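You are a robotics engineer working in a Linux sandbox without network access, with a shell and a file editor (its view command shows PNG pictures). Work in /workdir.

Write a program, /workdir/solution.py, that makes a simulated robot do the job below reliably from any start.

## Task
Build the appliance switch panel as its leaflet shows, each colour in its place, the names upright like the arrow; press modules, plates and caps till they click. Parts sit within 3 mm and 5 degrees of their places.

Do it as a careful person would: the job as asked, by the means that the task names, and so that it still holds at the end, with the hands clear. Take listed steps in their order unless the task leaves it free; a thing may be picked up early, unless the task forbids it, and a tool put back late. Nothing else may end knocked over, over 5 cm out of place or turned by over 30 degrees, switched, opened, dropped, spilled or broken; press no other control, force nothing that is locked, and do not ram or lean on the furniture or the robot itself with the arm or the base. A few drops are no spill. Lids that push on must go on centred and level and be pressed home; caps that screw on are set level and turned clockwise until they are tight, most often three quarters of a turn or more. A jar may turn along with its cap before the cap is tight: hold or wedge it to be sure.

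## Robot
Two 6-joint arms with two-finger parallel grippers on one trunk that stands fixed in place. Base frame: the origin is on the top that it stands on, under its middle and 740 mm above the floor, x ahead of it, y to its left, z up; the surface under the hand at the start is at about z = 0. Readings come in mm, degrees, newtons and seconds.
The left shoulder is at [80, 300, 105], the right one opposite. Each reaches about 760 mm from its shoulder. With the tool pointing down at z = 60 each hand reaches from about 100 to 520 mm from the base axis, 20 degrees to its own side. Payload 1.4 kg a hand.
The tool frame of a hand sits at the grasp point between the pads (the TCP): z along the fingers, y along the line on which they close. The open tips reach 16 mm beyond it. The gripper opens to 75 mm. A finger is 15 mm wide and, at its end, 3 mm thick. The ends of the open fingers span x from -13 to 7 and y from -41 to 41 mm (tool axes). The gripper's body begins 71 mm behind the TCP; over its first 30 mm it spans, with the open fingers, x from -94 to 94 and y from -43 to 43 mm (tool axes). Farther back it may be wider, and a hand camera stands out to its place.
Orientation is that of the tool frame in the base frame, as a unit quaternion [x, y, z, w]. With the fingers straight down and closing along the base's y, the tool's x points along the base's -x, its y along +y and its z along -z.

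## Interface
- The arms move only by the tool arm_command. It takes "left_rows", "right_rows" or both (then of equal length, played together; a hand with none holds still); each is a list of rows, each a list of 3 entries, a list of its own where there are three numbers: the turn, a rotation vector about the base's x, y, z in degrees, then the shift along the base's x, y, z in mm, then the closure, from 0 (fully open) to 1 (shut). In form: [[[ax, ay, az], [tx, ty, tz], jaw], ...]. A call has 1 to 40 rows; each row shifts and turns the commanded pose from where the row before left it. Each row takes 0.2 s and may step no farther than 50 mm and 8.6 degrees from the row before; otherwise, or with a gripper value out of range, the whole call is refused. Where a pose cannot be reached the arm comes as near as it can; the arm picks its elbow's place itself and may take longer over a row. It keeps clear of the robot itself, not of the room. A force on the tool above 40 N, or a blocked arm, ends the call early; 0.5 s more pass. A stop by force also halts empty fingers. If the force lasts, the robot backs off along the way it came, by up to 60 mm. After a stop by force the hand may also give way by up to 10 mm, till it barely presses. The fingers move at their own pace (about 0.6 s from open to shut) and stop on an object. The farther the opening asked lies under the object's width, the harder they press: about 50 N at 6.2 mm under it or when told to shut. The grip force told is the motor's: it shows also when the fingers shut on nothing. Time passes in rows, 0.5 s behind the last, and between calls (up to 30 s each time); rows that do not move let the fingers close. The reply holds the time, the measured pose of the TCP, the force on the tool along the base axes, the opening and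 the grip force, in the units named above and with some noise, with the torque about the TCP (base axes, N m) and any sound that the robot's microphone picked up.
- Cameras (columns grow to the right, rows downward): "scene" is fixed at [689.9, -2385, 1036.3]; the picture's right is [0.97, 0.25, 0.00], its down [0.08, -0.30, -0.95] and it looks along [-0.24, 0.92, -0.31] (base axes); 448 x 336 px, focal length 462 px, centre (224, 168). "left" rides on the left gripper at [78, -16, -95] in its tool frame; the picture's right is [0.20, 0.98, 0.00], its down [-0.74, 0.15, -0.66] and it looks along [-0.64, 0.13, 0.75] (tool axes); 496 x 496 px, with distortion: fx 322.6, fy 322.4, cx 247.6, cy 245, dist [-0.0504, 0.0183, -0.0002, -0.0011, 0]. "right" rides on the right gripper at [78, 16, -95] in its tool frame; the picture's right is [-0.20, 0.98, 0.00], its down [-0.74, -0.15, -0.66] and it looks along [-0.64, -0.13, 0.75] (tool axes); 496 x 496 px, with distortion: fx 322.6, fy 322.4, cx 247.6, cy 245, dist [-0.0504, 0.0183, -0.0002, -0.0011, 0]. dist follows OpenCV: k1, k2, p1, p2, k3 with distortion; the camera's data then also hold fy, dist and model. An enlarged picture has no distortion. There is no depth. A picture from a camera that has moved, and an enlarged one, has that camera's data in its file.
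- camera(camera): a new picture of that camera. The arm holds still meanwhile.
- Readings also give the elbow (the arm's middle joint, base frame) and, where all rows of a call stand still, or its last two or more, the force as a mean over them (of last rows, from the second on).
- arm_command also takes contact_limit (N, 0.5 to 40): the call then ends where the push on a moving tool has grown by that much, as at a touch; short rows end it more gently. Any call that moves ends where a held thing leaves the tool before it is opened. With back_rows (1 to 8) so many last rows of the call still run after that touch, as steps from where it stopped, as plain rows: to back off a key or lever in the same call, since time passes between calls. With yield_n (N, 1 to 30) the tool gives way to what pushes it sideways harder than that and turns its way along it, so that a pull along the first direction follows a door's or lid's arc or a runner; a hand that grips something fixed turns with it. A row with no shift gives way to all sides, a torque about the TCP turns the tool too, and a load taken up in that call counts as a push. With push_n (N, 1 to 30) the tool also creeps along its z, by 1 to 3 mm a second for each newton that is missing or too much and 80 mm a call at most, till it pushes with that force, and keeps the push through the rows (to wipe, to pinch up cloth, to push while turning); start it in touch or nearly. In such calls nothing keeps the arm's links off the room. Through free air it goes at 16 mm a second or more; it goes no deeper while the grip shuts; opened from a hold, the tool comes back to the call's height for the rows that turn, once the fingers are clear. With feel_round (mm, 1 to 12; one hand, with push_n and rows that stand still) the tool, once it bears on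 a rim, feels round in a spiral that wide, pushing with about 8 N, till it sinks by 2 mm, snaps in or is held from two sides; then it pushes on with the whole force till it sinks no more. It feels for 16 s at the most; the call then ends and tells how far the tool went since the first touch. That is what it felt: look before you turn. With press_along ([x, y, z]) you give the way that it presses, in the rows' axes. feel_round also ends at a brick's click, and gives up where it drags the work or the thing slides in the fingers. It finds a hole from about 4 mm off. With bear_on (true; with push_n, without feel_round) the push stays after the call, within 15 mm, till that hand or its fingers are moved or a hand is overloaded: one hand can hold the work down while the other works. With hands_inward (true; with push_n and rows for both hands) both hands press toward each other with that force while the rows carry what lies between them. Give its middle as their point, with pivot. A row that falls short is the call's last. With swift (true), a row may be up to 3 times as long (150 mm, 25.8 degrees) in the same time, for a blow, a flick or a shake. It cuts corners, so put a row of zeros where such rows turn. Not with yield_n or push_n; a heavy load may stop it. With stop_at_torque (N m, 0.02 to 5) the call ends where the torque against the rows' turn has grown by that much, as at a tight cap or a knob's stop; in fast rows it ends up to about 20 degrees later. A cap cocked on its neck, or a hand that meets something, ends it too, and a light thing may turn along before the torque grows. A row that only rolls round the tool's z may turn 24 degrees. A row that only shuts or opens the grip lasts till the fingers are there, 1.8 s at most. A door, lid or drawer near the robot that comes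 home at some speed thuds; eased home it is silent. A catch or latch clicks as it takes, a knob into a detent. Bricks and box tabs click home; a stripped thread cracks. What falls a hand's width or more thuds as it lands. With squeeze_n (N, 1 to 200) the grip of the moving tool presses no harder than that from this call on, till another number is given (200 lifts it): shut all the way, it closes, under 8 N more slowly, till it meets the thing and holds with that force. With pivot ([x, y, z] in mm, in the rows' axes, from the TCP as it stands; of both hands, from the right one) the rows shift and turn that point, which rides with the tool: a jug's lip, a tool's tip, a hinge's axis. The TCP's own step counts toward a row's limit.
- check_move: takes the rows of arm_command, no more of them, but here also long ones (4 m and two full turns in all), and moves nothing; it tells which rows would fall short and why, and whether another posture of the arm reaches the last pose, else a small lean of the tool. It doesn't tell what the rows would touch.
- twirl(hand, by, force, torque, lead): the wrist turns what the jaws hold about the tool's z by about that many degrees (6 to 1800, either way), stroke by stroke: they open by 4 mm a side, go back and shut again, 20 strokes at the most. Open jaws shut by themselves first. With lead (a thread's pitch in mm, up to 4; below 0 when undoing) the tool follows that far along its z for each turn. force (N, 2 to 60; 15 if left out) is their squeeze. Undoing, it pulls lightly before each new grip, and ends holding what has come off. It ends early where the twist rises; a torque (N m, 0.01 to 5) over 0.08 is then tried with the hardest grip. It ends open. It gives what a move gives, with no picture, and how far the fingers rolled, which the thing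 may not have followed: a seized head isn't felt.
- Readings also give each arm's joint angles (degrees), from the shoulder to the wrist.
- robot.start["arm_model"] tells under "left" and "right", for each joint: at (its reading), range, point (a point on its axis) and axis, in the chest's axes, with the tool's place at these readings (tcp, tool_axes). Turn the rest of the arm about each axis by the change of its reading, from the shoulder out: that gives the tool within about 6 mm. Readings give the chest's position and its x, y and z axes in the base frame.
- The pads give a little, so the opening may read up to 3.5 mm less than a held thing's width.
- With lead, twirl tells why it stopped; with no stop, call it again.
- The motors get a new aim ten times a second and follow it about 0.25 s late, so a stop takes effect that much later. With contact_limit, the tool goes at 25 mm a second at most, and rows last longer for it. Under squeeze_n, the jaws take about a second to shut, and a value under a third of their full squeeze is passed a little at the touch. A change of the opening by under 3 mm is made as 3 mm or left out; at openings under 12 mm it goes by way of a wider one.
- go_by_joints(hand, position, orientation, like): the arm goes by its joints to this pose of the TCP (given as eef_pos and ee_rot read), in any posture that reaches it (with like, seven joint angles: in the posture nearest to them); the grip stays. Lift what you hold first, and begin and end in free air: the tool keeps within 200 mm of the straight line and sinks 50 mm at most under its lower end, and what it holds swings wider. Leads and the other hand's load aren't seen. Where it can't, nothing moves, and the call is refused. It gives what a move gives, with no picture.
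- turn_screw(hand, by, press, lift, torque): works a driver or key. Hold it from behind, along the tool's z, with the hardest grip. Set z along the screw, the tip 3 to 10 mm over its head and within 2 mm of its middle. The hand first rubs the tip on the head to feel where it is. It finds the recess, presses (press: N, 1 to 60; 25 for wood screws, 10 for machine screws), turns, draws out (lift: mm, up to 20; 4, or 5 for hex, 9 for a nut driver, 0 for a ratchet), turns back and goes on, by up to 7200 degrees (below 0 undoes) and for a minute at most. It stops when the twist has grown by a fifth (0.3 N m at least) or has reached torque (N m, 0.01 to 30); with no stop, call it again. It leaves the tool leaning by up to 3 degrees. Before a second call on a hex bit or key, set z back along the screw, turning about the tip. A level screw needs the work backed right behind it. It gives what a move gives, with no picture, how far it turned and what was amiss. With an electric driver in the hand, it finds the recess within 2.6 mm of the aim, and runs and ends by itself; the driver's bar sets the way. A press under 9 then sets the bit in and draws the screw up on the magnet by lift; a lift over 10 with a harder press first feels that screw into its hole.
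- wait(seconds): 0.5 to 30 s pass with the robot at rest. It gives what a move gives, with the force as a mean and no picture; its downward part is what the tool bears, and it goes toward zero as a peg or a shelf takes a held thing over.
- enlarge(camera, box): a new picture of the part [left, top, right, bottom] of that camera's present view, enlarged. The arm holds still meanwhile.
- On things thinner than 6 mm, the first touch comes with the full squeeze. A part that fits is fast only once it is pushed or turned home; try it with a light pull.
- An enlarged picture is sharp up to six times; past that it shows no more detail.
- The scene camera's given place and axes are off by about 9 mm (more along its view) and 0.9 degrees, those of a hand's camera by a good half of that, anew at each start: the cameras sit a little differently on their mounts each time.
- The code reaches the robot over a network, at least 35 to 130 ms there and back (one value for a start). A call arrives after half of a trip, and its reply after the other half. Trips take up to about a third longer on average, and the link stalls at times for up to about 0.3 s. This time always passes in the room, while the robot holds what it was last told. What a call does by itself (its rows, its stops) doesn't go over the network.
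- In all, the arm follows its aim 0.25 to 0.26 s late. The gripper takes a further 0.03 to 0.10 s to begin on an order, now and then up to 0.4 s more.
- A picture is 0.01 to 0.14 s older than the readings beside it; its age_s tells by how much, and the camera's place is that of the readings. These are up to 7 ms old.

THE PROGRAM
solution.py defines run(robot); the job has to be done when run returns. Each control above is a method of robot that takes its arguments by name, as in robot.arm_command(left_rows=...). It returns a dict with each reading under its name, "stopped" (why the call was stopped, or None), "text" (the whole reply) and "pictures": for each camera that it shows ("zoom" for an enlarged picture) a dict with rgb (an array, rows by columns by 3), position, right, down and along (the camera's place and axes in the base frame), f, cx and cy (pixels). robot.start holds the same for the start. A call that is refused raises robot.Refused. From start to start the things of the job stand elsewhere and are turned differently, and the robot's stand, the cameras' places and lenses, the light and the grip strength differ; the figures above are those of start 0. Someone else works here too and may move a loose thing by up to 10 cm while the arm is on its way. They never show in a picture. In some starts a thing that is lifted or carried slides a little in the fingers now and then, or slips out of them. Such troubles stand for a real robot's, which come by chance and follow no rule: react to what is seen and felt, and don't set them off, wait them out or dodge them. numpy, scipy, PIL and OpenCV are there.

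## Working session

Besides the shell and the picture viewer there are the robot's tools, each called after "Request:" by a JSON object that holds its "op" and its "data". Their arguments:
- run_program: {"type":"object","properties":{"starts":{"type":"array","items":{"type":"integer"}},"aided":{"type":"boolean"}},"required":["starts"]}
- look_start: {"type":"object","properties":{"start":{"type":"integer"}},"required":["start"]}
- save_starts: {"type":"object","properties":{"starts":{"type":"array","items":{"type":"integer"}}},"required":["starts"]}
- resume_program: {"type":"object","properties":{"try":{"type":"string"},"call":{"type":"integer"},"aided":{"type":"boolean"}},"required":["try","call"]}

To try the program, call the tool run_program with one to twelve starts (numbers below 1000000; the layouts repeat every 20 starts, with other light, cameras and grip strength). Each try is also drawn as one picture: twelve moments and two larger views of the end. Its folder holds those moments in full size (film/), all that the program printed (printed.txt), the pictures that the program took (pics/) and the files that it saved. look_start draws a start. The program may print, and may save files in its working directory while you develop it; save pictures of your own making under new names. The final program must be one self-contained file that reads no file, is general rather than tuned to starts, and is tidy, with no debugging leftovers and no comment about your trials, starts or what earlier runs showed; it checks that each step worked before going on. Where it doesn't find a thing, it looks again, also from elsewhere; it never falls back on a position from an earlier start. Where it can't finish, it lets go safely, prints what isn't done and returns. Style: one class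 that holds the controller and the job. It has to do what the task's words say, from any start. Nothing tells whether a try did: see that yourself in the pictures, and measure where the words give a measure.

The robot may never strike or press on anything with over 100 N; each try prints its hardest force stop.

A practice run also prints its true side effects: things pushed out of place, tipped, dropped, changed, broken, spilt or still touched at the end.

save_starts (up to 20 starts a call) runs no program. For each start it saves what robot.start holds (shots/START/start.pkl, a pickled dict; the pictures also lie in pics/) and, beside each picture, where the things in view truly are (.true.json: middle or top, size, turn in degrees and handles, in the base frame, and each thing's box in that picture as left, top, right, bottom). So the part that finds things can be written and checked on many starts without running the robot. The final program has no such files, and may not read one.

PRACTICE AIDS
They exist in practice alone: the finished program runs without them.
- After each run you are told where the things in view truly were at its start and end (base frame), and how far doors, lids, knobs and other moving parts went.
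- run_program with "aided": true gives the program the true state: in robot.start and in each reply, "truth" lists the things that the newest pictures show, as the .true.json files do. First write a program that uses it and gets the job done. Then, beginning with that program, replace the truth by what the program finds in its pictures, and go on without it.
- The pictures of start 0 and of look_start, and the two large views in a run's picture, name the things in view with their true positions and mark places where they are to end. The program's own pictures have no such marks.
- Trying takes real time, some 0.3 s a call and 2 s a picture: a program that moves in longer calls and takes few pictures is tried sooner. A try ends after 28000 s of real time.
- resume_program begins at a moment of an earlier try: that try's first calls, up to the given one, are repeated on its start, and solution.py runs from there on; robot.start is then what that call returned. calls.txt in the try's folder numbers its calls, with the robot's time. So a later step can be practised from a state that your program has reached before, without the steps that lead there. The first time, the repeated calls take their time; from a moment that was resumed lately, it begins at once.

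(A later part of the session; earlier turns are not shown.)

Request:
{"op": "run_program", "data": {"starts": [300,301,302,303]}}

```text
start 300: the program ran to its end; ended at 1886 s after 1745 calls; force stops 0; side effects: none; picture: runs/031_start300/film.png
truly, at the start (base frame, mm): grid frame middle [219.0, -14.0, 24.0], turned -45.0 degrees; grid frame middle [158.0, -75.0, 24.0], turned -45.0 degrees; front plate middle [622.0, -417.0, 26.0], turned -45.0 degrees; front plate middle [561.0, -478.0, 26.0], turned -45.0 degrees; red switch module middle [495.0, -537.0, 31.0], turned -45.0 degrees; fuse holder middle [184.0, -226.0, 31.0], turned -45.0 degrees; yellow switch module middle [410.0, -453.0, 31.0], turned -45.0 degrees; green switch module middle [537.0, -580.0, 31.0], turned -45.0 degrees; blue switch module middle [453.0, -495.0, 31.0], turned -45.0 degrees; tiled switch panel middle [357.0, -279.0, 42.0], turned -45.0 degrees; switch panel leaflet middle [536.0, -90.0, 133.0], turned -48.0 degrees; switch kit board middle [357.0, -279.0, 13.0], turned -45.0 degrees
truly, at the end (base frame, mm): grid frame middle [219.0, -14.0, 24.0], turned -45.0 degrees; grid frame middle [329.0, -308.0, 70.0], turned -45.0 degrees; red three amp fuse middle [285.0, -118.0, 28.0], turned -45.0 degrees; black five amp fuse middle [358.0, -337.0, 85.0], turned 162.0 degrees; front plate middle [622.0, -417.0, 26.0], turned -45.0 degrees; front plate middle [561.0, -478.0, 26.0], turned -45.0 degrees; red switch module middle [495.0, -537.0, 31.0], turned -45.0 degrees; fuse holder middle [184.0, -226.0, 31.0], turned -45.0 degrees; fuse cap middle [457.0, -410.0, 20.0], turned -45.0 degrees; yellow switch module middle [410.0, -453.0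, 31.0], turned -45.0 degrees; fuse holder middle [358.0, -338.0, 70.0], turned -45.0 degrees; fuse cap middle [321.0, -519.0, 8.0], turned -68.0 degrees; green switch module middle [537.0, -580.0, 31.0], turned -45.0 degrees; fuse holder middle [99.0, -141.0, 31.0], turned -45.0 degrees; fuse cap middle [518.0, -349.0, 20.0], turned -45.0 degrees; blue switch module middle [453.0, -495.0, 31.0], turned -45.0 degrees
False
1428 part cap 4 [ 138. -183.    7.  -61.  -74.  -61.] [-136. -170.  -19.   12.  -15.   78.] 15.0 16 None
1431 look False 0.0
1431 look by cap 0.79
1448 look False 0.0
1458 SET DOWN cap [ 148. -162.    7.] 20.0 90.0 18.89
1468 AGAIN cap 4 [array([ 146., -162.,    7.])]
1480 found cap None [ 145. -163.    7.   16.  -89.   16.] 0.87 False
1481 part cap 4 [ 145. -163.    7.   16.  -89.   16.] [-129. -169.  -17.   -7.  -39.  -20.] 15.0 16 None
1506 SET DOWN cap [ 140. -166.    1.] -75.0 8.0 43.02
1519 AGAIN cap 4 [array([ 141., -166.,    7.])]
1531 found cap None [ 142. -172.    7.   72.  -67.   72.] 0.77 False
1532 part cap 4 [ 142. -172.    7.   72.  -67.   72.] [-143. -189.  -17.  -32.  -30.  -90.] 15.0 16 None
1557 SET DOWN cap [ 140. -166.    1.] -75.0 8.0 42.11
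1570 AGAIN cap 4 [array([ 141., -167.,    6.])]
1582 found cap None [ 143. -195.   16.  116.  138.    0.] 0.84 False
1583 part cap 4 [ 143. -195.   16.  116.  138.    0.] [-135. -197.  -17.   -3.  -39.  -10.] 15.0 16 None
1590    align False
1590 AGAIN cap 4 [array([ 144., -195.,   16.])]
1601 found cap None [ 143. -194.   16.  121.  133.    0.] 0.82 False
1602 part cap 4 [ 143. -194.   16.  121.  133.    0.] [-135. -195.  -17.   -2.  -39.   -5.] 15.0 16 None
1609    align False
1609 AGAIN cap 4 [array([ 144., -195.,   16.])]
1620 found cap None [ 143. -195.   16.  121.  133.    0.] 0.82 False
1621 part cap 4 [ 143. -195.   16.  121.  133.    0.] [-146. -195.  -17.    1.   12.   -5.] 15.0 16 None
1633    align False
1633 AGAIN cap 4 [array([ 144., -196.,   16.])]
1645 found cap None [ 145. -195.   16.  121.  133.   -0.] 0.82 False
1646 part cap 4 [ 145. -195.   16.  121.  133.   -0.] [-147. -194.  -17.    1.   12.   -5.] 15.0 16 None
1690    align False 16 [ 1.49  0.66 -3.99  0.92  1.05 -0.13] 0.99
1690 AGAIN cap 4 [array([ 144., -196.,   16.])]
1701 found cap None [ 143. -195.   16.  121.  133.    0.] 0.83 False
1702 part cap 4 [ 143. -195.   16.  121.  133.    0.] [-136. -196.  -17.   -2.  -39.   -5.] 15.0 16 None
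1709    align False
1709 AGAIN cap 4 [array([ 144., -195.,   16.])]
1721 found cap None [ 143. -194.   16.  121.  133.    0.] 0.81 False
1722 part cap 4 [ 143. -194.   16.  121.  133.    0.] [-135. -195.  -17.   -2.  -39.   -5.] 15.0 16 None
1729    align False
1729 AGAIN cap 4 [array([ 144., -195.,   16.])]
1741 found cap None [ 143. -195.   16.  121.  133.    0.] 0.81 False
1741 FAILED the cap 4 could not be seated
END placed 3 calls 1745 pics 675 clock 1885.9 real 2367 cpu 467

start 301: the program ran to its end; ended at 790 s after 672 calls; force stops 0; side effects: none; picture: runs/031_start301/film.png
truly, at the start (base frame, mm): grid frame middle [219.0, -14.0, 24.0], turned -45.0 degrees; grid frame middle [158.0, -75.0, 24.0], turned -45.0 degrees; front plate middle [622.0, -417.0, 26.0], turned -45.0 degrees; front plate middle [561.0, -478.0, 26.0], turned -45.0 degrees; red switch module middle [495.0, -537.0, 31.0], turned -45.0 degrees; fuse holder middle [184.0, -226.0, 31.0], turned -45.0 degrees; yellow switch module middle [410.0, -453.0, 31.0], turned -45.0 degrees; fuse holder middle [141.0, -184.0, 31.0], turned -45.0 degrees; green switch module middle [537.0, -580.0, 31.0], turned -45.0 degrees; fuse holder middle [99.0, -141.0, 31.0], turned -45.0 degrees; blue switch module middle [453.0, -495.0, 31.0], turned -45.0 degrees; fuse holder middle [57.0, -99.0, 31.0], turned -45.0 degrees; tiled switch panel middle [357.0, -279.0, 42.0], turned -45.0 degrees; switch kit board middle [357.0, -279.0, 13.0], turned -45.0 degrees; switch panel leaflet middle [542.0, -88.0, 133.0], turned -46.0 degrees
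truly, at the end (base frame, mm): grid frame middle [329.0, -308.0, 70.0], turned -45.0 degrees; grid frame middle [158.0, -75.0, 24.0], turned -45.0 degrees; red three amp fuse middle [285.0, -118.0, 28.0], turned -45.0 degrees; black five amp fuse middle [307.0, -410.0, 3.0], turned 45.0 degrees; front plate middle [622.0, -417.0, 26.0], turned -45.0 degrees; front plate middle [561.0, -478.0, 26.0], turned -45.0 degrees; red switch module middle [495.0, -537.0, 31.0], turned -45.0 degrees; fuse holder middle [184.0, -226.0, 31.0], turned -45.0 degrees; fuse cap middle [414.0, -415.0, 19.0], turned -89.0 degrees; yellow switch module middle [410.0, -453.0, 31.0], turned -45.0 degrees; fuse holder middle [359.0, -337.0, 70.0], turned -45.0 degrees; fuse cap middle [359.0, -337.0, 97.0], turned -48.0 degrees; green switch module middle [537.0, -580.0, 31.0], turned -45.0 degrees; fuse holder middle [99.0, -141.0, 31.0], turned -45.0 degrees; blue switch module middle [453.0, -495.0, 31.0], turned -45.0 degrees; fuse holder middle [57.0, -99.0, 31.0], turned -45.0 degrees
.75 False
177 part black fuse 4 [-135.   33.   15.   59.  -75.   59.] [141.  11. -29. -12. -15. -75.] 6.2 4 None
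208 SET DOWN fuse [ 152. -165.    4.] 0.0 90.0 16.53
218 AGAIN black fuse 4 [array([ 151., -165.,    4.])]
230 found fuse black [ 152. -164.    3.    0.  -90.    0.] 0.76 False
231 part black fuse 4 [ 152. -164.    3.    0.  -90.    0.] [-126. -164.  -17.   -0.  -36.   -0.] 6.2 16 None
257 SET DOWN fuse [ 152. -165.    3.] 0.0 90.0 35.39
267 AGAIN black fuse 4 [array([ 150., -165.,    4.])]
278 found fuse black [ 149. -166.    3.   -1.  -90.   -1.] 0.8 False
279 part black fuse 4 [ 149. -166.    3.   -1.  -90.   -1.] [-123. -165.  -17.    0.  -36.    1.] 6.2 16 None
307 SET DOWN fuse [ 152. -165.    4.] 0.0 90.0 35.84
317 AGAIN black fuse 4 [array([ 152., -167.,    4.])]
328 found fuse black [ 151. -167.    3.    1.  -90.    1.] 0.82 False
329 part black fuse 4 [ 151. -167.    3.    1.  -90.    1.] [-124. -167.  -17.   -0.  -39.   -1.] 6.2 8 None
336    align False
336 AGAIN black fuse 4 [array([ 151., -167.,    3.])]
356 found fuse black [  69. -128.    3.   -0.  -90.   -0.] 0.71 False
356 AGAIN black fuse 4 [array([  69., -128.,    3.]), array([-165.,   63.,   15.]), array([-165.,   -9.,   15.]), array([-165.,   27.,   15.])]
366 found fuse black [  69. -128.    3.    0.  -90.    0.] 0.74 False
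449 found fuse black [-165.   -9.   15.   -0.    0.   -0.] 0.92 False
489 found fuse red [-165.   63.   15.   -0.    0.   -0.] 0.92 False
490 found fuse red [-165.   27.   15.   -0.    0.   -0.] 0.94 False
578 SLIPPED cap 4 [136. -36.  55.]
578 AGAIN cap 4 [array([136., -36.,  55.])]
589 found cap None [141. -50.  19.  36. -85.  36.] 0.84 False
589 AGAIN cap 4 [array([141., -50.,  19.]), array([163.,  21.,  12.]), array([163.,  64.,  12.]), array([163., 107.,  12.])]
599 found cap None [162.  21.  12.  -0.  -0. -63.] 0.91 False
600 found cap None [141. -50.  19.  36. -85.  36.] 0.76 False
601 found cap None [ 72. -28.  80.  -0. -90.  -0.] 0.66 False
602 found cap None [ 72. -38.  80.  -0. -90.  -0.] 0.73 False
602 AGAIN cap 4 [array([ 72., -38.,  80.]), array([ 72., -28.,  80.]), array([141., -50.,  19.]), array([162.,  21.,  12.])]
613 found cap None [160. 104.  12.   0.   0. -56.] 0.9 False
614 found cap None [159.  61.  12.  -0.   0. -56.] 0.9 False
615 found cap None [159.  19.  12.  -0.  -0. -56.] 0.89 False
616 found cap None [139. -52.  19.  36. -85.  36.] 0.85 False
626 look True 0.5
END placed 4 calls 672 pics 323 clock 790.2 real 1192 cpu 273

start 302: the program ran to its end; ended at 1197 s after 975 calls; force stops 0; side effects: none; picture: runs/031_start302/film.png
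truly, at the start (base frame, mm): grid frame middle [219.0, -14.0, 24.0], turned -45.0 degrees; grid frame middle [158.0, -75.0, 24.0], turned -45.0 degrees; front plate middle [622.0, -417.0, 26.0], turned -45.0 degrees; front plate middle [561.0, -478.0, 26.0], turned -45.0 degrees; red switch module middle [495.0, -537.0, 31.0], turned -45.0 degrees; fuse holder middle [184.0, -226.0, 31.0], turned -45.0 degrees; yellow switch module middle [410.0, -453.0, 31.0], turned -45.0 degrees; green switch module middle [537.0, -580.0, 31.0], turned -45.0 degrees; blue switch module middle [453.0, -495.0, 31.0], turned -45.0 degrees; switch panel leaflet middle [523.0, -68.0, 133.0], turned -46.0 degrees; tiled switch panel middle [357.0, -279.0, 42.0], turned -45.0 degrees; switch kit board middle [357.0, -279.0, 13.0], turned -45.0 degrees
truly, at the end (base frame, mm): grid frame middle [219.0, -14.0, 24.0], turned -45.0 degrees; grid frame middle [329.0, -307.0, 70.0], turned -45.0 degrees; red three amp fuse middle [285.0, -118.0, 28.0], turned -45.0 degrees; front plate middle [622.0, -417.0, 26.0], turned -45.0 degrees; front plate middle [561.0, -478.0, 26.0], turned -45.0 degrees; red switch module middle [495.0, -537.0, 31.0], turned -45.0 degrees; fuse holder middle [184.0, -226.0, 31.0], turned -45.0 degrees; fuse cap middle [457.0, -410.0, 20.0], turned -45.0 degrees; yellow switch module middle [410.0, -453.0, 31.0], turned -45.0 degrees; fuse holder middle [358.0, -337.0, 70.0], turned 135.0 degrees; fuse cap middle [403.0, -355.0, 41.0], turned 85.0 degrees; green switch module middle [537.0, -580.0, 31.0], turned -45.0 degrees; fuse holder middle [99.0, -141.0, 31.0], turned -45.0 degrees; blue switch module middle [453.0, -495.0, 31.0], turned -45.0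 degrees; fuse cap middle [358.0, -337.0, 97.0], turned -45.0 degrees; tiled switch panel middle [357.0, -279.0, 42.0], turned -45.0 degrees
68 held [-0.09 -0.01 -2.13 -0.42 -0.33 -0.05] 0.71 0.75 50.8
125 SET DOWN holder [ 140. -165.    0.] 0.0 0.0 6.46
136 AGAIN holder 4 [array([ 139., -167.,    0.])]
148 found holder None [ 140. -166.   -0.   -0.    0.    1.] 0.86 False
235 SLIPPED black fuse 4 [ -51. -112.   35.]
235 AGAIN black fuse 4 [array([ -51., -112.,   35.])]
248 found fuse black [ -69. -113.   15.   -0.  -90.   -0.] 0.75 False
249 part black fuse 4 [ -69. -113.   15.   -0.  -90.   -0.] [  94. -113.  -29.    0.  -30.    0.] 6.2 8 None
276 SET DOWN fuse [ 151. -161.    4.] 20.0 90.0 29.76
286 AGAIN black fuse 4 [array([ 149., -160.,    3.])]
298 found fuse black [ 150. -164.    3.   16.  -89.   16.] 0.74 False
299 part black fuse 4 [ 150. -164.    3.   16.  -89.   16.] [-125. -173.  -17.   -7.  -39.  -20.] 6.2 16 None
327 SET DOWN fuse [ 140. -166.    0.] -75.0 5.0 46.17
339 AGAIN black fuse 4 [array([ 140., -167.,    7.])]
352 found fuse black [ 140. -166.    0.    0.   -0.  -79.] 0.82 False
441 SLIPPED cap 4 [100. -18.  67.]
441 AGAIN cap 4 [array([100., -18.,  67.])]
597 found cap None [-232.   78.   34.  127.    0. -128.] 0.66 True
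598 part cap 4 [-232.   78.   34.  127.    0. -128.] [248.  78. -44. -46.   0. 174.] 15.0 16 None
618 AGAIN cap 4 [array([-231.,   81.,   34.])]
704 found cap None [-488.   12.    7.  -36.   85.   36.] 0.72 False
741 AGAIN cap 4 [array([-488.,   12.,    7.]), array([163., -22.,  12.]), array([163.,  64.,  12.]), array([163., 107.,  12.])]
!! 749 arm_command 922.4 None ["right hand out of reach, approached as far as the arm can: row 32 (row 32: the arm would meet the robot's body; short by 18.0 mm and 6.0 degrees)"]
!! 751 arm_command 923.9 None ["right hand out of reach, approached as far as the arm can: row 1 (row 1: the arm would meet the robot's body; short by 21.0 mm and 5.0 degrees)"]
!! 753 arm_command 925.4 None ["right hand out of reach, approached as far as the arm can: row 1 (row 1: the arm would meet the robot's body; short by 21.0 mm and 5.0 degrees)"]
823 found cap None [162.  63.  12.   0.  -0. -41.] 0.9 False
824 found cap None [162. -23.  12.   0.  -0. -41.] 0.87 False
825 found cap None [162. 106.  12.   0.   0. -41.] 0.88 False
END placed 4 calls 975 pics 492 clock 1196.7 real 1841 cpu 537

start 303: the program ran to its end; ended at 1007 s after 946 calls; force stops 0; side effects: none; picture: runs/031_start303/film.png
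truly, at the start (base frame, mm): grid frame middle [219.0, -14.0, 24.0], turned -45.0 degrees; front plate middle [622.0, -417.0, 26.0], turned -45.0 degrees; front plate middle [561.0, -478.0, 26.0], turned -45.0 degrees; red switch module middle [495.0, -537.0, 31.0], turned -45.0 degrees; yellow switch module middle [410.0, -453.0, 31.0], turned -45.0 degrees; green switch module middle [537.0, -580.0, 31.0], turned -45.0 degrees; blue switch module middle [453.0, -495.0, 31.0], turned -45.0 degrees; switch panel leaflet middle [500.0, -54.0, 133.0], turned -45.0 degrees; tiled switch panel middle [357.0, -279.0, 42.0], turned -45.0 degrees; switch kit board middle [357.0, -279.0, 13.0], turned -45.0 degrees
truly, at the end (base frame, mm): grid frame middle [329.0, -308.0, 70.0], turned -45.0 degrees; grid frame middle [158.0, -75.0, 24.0], turned -45.0 degrees; red three amp fuse middle [285.0, -118.0, 28.0], turned -45.0 degrees; front plate middle [622.0, -417.0, 26.0], turned -45.0 degrees; front plate middle [561.0, -478.0, 26.0], turned -45.0 degrees; red switch module middle [495.0, -537.0, 31.0], turned -45.0 degrees; fuse holder middle [184.0, -226.0, 31.0], turned -45.0 degrees; fuse cap middle [457.0, -410.0, 20.0], turned -45.0 degrees; yellow switch module middle [410.0, -453.0, 31.0], turned -45.0 degrees; fuse holder middle [358.0, -338.0, 70.0], turned -45.0 degrees; fuse cap middle [359.0, -337.0, 97.0], turned -26.0 degrees; green switch module middle [537.0, -580.0, 31.0], turned -45.0 degrees; fuse holder middle [99.0, -141.0, 31.0], turned -45.0 degrees; blue switch module middle [453.0, -495.0, 31.0], turned -45.0 degrees; fuse cap middle [548.0, -319.0, 20.0], turned -45.0 degrees; tiled switch panel middle [357.0, -279.0, 42.0], turned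 -45.0 degrees
!! 156 arm_command 193.4 None ["right hand out of reach, approached as far as the arm can: row 3 (row 3: the arm would meet the robot's body; short by 5.0 mm and 0.0 degrees)"]
159 SLIPPED black fuse 4 [-90.  -8.  94.]
159 AGAIN black fuse 4 [array([-90.,  -8.,  94.])]
359 AGAIN black fuse 4 [array([-165.,   27.,   15.]), array([-165.,   63.,   15.]), array([-165.,   -9.,   15.])]
369 found fuse black [-165.   -9.   15.    0.    0.    0.] 0.9 False
370 found fuse red [-165.   27.   15.    0.    0.    0.] 0.83 False
371 found fuse red [-165.   63.   15.   -0.    0.    0.] 0.85 False
376 found fuse black [-95. -21.  37.  50. -79.  50.] 0.74 False
382 part black fuse 4 [-95. -21.  37.  50. -79.  50.] [ 97. -24. -51.   7.  11. -65.] 6.2 4 None
409 SET DOWN fuse [ 176. -194.    4.] -148.88 90.0 12.36
412 look False 0.0
412    align False
418 AGAIN black fuse 4 [array([ 172., -194.,    3.])]
430 found fuse black [ 177. -198.    3.   46.  -81.   46.] 0.73 False
509 SLIPPED cap 4 [ 191. -159.   37.]
509 AGAIN cap 4 [array([ 191., -159.,   37.])]
521 found cap None [ 174. -150.    7.  -40.  -84.  -40.] 0.75 False
522 part cap 4 [ 174. -150.    7.  -40.  -84.  -40.] [-166. -140.  -19.    5.  -11.   51.] 15.0 8 None
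562 SET DOWN cap [ 178. -165.    7.] 0.0 90.0 12.1
572 AGAIN cap 4 [array([ 176., -163.,    8.])]
592 found cap None [ 178. -162.    7.    0.  -90.    0.] 0.83 False
593 part cap 4 [ 178. -162.    7.    0.  -90.    0.] [-161. -162.  -17.   -0.  -36.   -0.] 15.0 16 None
617 SET DOWN cap [ 170. -166.    1.] -74.99 11.0 42.88
631 AGAIN cap 4 [array([ 171., -164.,    8.])]
643 found cap None [ 184. -194.   16. -116. -137.    0.] 0.79 False
644 part cap 4 [ 184. -194.   16. -116. -137.    0.] [-176. -195.  -17.   -3.  -39.   -9.] 15.0 16 None
849 SET DOWN cap [ 171. -173.   11.] 10.0 100.0 40.63
860 AGAIN cap 4 [array([ 173., -174.,   19.])]
872 found cap None [ 173. -186.   -0.    0.   -0.  -82.] 0.85 False
880    align False
880 AGAIN cap 4 [array([ 175., -186.,    0.])]
891 found cap None [ 232. -173.   -0.    0.   -0.  -84.] 0.82 False
END placed 4 calls 946 pics 364 clock 1006.6 real 1511 cpu 348
```

```bash
cd /workdir/dev
grep -E "SET DOWN|found| part |align False|SLIPPED|FAILED" ../runs/031_start300/log.txt | sed -e 's/  */ /g' | awk '$1>130' | grep -v "found \(frame\|plate\|switch\|holder\)" | cut -c1-130 | head -90
```

```text
140 part black fuse 4 [-165. 100. 15. 0. 0. 0.] [165. 100. -49. -0. 0. -60.] 6.2 16 0
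166 SLIPPED black fuse 4 [ 70. -169. 16.]
178 found fuse black [ 58. -170. 3. 10. -90. 10.] 0.78 False
179 part black fuse 4 [ 58. -170. 3. 10. -90. 10.] [ -32. -176. -17. -4. -39. -12.] 6.2 16 None
221 align False 16 [ 3.51 2.25 -0.61 0.79 -2.79 0.11] 0.72
233 found fuse black [ 58. -170. 3. 10. -90. 10.] 0.74 False
234 part black fuse 4 [ 58. -170. 3. 10. -90. 10.] [ -32. -176. -17. -4. -39. -12.] 6.2 16 None
278 align False 16 [ 8.24 1.52 -0.14 1.02 -3.4 -0.03] 0.75
290 found fuse black [ 58. -170. 3. 10. -90. 10.] 0.79 False
292 part black fuse 4 [ 58. -170. 3. 10. -90. 10.] [ -33. -176. -17. -4. -36. -12.] 6.2 16 None
336 align False 16 [ 7.74 1.33 -0.45 0.95 -3.1 -0.06] 0.74
348 found fuse black [ 58. -169. 3. 10. -90. 10.] 0.77 False
349 part black fuse 4 [ 58. -169. 3. 10. -90. 10.] [ -32. -175. -17. -4. -39. -12.] 6.2 16 None
393 align False 16 [ 6.7 1.11 -0.3 0.89 -3.47 -0.13] 0.73
405 found fuse black [ 58. -170. 3. 10. -90. 10.] 0.78 False
406 part black fuse 4 [ 58. -170. 3. 10. -90. 10.] [ -32. -176. -17. -4. -39. -12.] 6.2 16 None
450 align False 16 [ 7.71 1.38 -0.55 1.14 -2.96 -0.13] 0.72
463 found fuse black [ 58. -170. 3. 10. -90. 10.] 0.76 False
464 part black fuse 4 [ 58. -170. 3. 10. -90. 10.] [ -32. -176. -17. -4. -39. -12.] 6.2 16 None
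508 align False 16 [ 3.68 1.06 -0.51 0.75 -2.58 0.25] 0.74
520 found fuse black [ 58. -170. 3. 10. -90. 10.] 0.82 False
522 part black fuse 4 [ 58. -170. 3. 10. -90. 10.] [ -32. -176. -17. -4. -36. -12.] 6.2 16 None
566 align False 16 [ 8.42 1.26 -0.48 0.71 -2.91 -0.13] 0.75
579 found fuse black [ 58. -170. 3. 10. -90. 10.] 0.75 False
580 part black fuse 4 [ 58. -170. 3. 10. -90. 10.] [ -32. -176. -17. -4. -39. -12.] 6.2 16 None
622 align False 16 [ 6.47 2.28 -0.55 0.93 -3.62 0.13] 0.72
634 found fuse black [ 58. -170. 3. 10. -90. 10.] 0.78 False
635 part black fuse 4 [ 58. -170. 3. 10. -90. 10.] [ -32. -176. -17. -4. -39. -12.] 6.2 16 None
679 align False 16 [ 8.55 1.52 -0.61 0.98 -2.78 -0.06] 0.74
691 found fuse black [ 58. -170. 3. 10. -90. 10.] 0.76 False
692 part black fuse 4 [ 58. -170. 3. 10. -90. 10.] [ -32. -176. -17. -4. -39. -12.] 6.2 16 None
738 align False 16 [ 3.19 -0.03 -0.58 0.69 -3.22 -0.2 ] 0.73
750 found fuse black [ 58. -170. 3. 10. -90. 10.] 0.8 False
752 part black fuse 4 [ 58. -170. 3. 10. -90. 10.] [ -32. -176. -17. -4. -36. -12.] 6.2 16 None
796 align False 16 [ 7.16 1.57 -0.19 0.79 -3.77 0.33] 0.74
808 found fuse black [ 58. -170. 3. 10. -90. 10.] 0.76 False
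809 part black fuse 4 [ 58. -170. 3. 10. -90. 10.] [ -32. -175. -17. -4. -39. -12.] 6.2 16 None
857 SET DOWN fuse [ 140. -166. 0.] -75.0 5.0 46.52
883 found fuse black [ 142. -168. 0. -0. 0. -80.] 0.89 False
884 part black fuse 4 [ 142. -168. 0. -0. 0. -80.] [-142. -168. -34. 0. 0. -10.] 6.2 16 270
936 part cap 4 [163. 21. 12. 0. 0. -65.] [-163. 21. -35. -0. -0. -25.] 15.0 16 300
984 SLIPPED cap 4 [ 103. -168. 23.]
995 found cap None [ 74. -175. 16. 114. 139. -0.] 0.81 False
996 part cap 4 [ 74. -175. 16. 114. 139. -0.] [ -76. -175. -17. 1. 12. -11.] 15.0 16 None
1038 align False 16 [ 1.27 0.58 -2.21 0.29 -0.34 0.1 ] 0.97
1050 found cap None [ 75. -175. 16. 115. 139. 0.] 0.82 False
1051 part cap 4 [ 75. -175. 16. 115. 139. 0.] [ -68. -177. -17. -4. -39. -10.] 15.0 16 None
1095 align False 16 [ 4.35 1.18 -0.31 0.41 -2.8 0.25] 0.75
1106 found cap None [ 75. -175. 16. 115. 139. -0.] 0.8 False
1107 part cap 4 [ 75. -175. 16. 115. 139. -0.] [ -67. -176. -17. -4. -39. -10.] 15.0 16 None
1153 align False 16 [ 3.23 0.84 -0.16 0.56 -2.91 0.23] 0.76
1164 found cap None [ 74. -176. 16. 115. 139. 0.] 0.81 False
1165 part cap 4 [ 74. -176. 16. 115. 139. 0.] [ -67. -177. -17. -4. -39. -10.] 15.0 16 None
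1402 SET DOWN cap [ 141. -173. 10.] 10.0 102.0 41.41
1427 found cap None [ 138. -183. 7. -61. -74. -61.] 0.85 False
1428 part cap 4 [ 138. -183. 7. -61. -74. -61.] [-136. -170. -19. 12. -15. 78.] 15.0 16 None
1458 SET DOWN cap [ 148. -162. 7.] 20.0 90.0 18.89
1480 found cap None [ 145. -163. 7. 16. -89. 16.] 0.87 False
1481 part cap 4 [ 145. -163. 7. 16. -89. 16.] [-129. -169. -17. -7. -39. -20.] 15.0 16 None
1506 SET DOWN cap [ 140. -166. 1.] -75.0 8.0 43.02
1531 found cap None [ 142. -172. 7. 72. -67. 72.] 0.77 False
1532 part cap 4 [ 142. -172. 7. 72. -67. 72.] [-143. -189. -17. -32. -30. -90.] 15.0 16 None
1557 SET DOWN cap [ 140. -166. 1.] -75.0 8.0 42.11
1582 found cap None [ 143. -195. 16. 116. 138. 0.] 0.84 False
1583 part cap 4 [ 143. -195. 16. 116. 138. 0.] [-135. -197. -17. -3. -39. -10.] 15.0 16 None
1590 align False
1601 found cap None [ 143. -194. 16. 121. 133. 0.] 0.82 False
1602 part cap 4 [ 143. -194. 16. 121. 133. 0.] [-135. -195. -17. -2. -39. -5.] 15.0 16 None
1609 align False
1620 found cap None [ 143. -195. 16. 121. 133. 0.] 0.82 False
1621 part cap 4 [ 143. -195. 16. 121. 133. 0.] [-146. -195. -17. 1. 12. -5.] 15.0 16 None
1633 align False
1645 found cap None [ 145. -195. 16. 121. 133. -0.] 0.82 False
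1646 part cap 4 [ 145. -195. 16. 121. 133. -0.] [-147. -194. -17. 1. 12. -5.] 15.0 16 None
1690 align False 16 [ 1.49 0.66 -3.99 0.92 1.05 -0.13] 0.99
1701 found cap None [ 143. -195. 16. 121. 133. 0.] 0.83 False
1702 part cap 4 [ 143. -195. 16. 121. 133. 0.] [-136. -196. -17. -2. -39. -5.] 15.0 16 None
1709 align False
1721 found cap None [ 143. -194. 16. 121. 133. 0.] 0.81 False
1722 part cap 4 [ 143. -194. 16. 121. 133. 0.] [-135. -195. -17. -2. -39. -5.] 15.0 16 None
1729 align False
1741 found cap None [ 143. -195. 16. 121. 133. 0.] 0.81 False
1741 FAILED the cap 4 could not be seated
```

```bash
cd /workdir/dev; python3 strip.py ../solution.py; mkdir -p ../old/v032; cp p*.py ../solution.py ../old/v032/; grep -nE "self\.(note|trace|state|overlay|dump)\(|traceback|open\(" ../solution.py; python3 -c "
import sys;sys.path.insert(0,'/workdir');import solution;print('ok')"
```

```text
unused def __init__
1866 lines
ok
```

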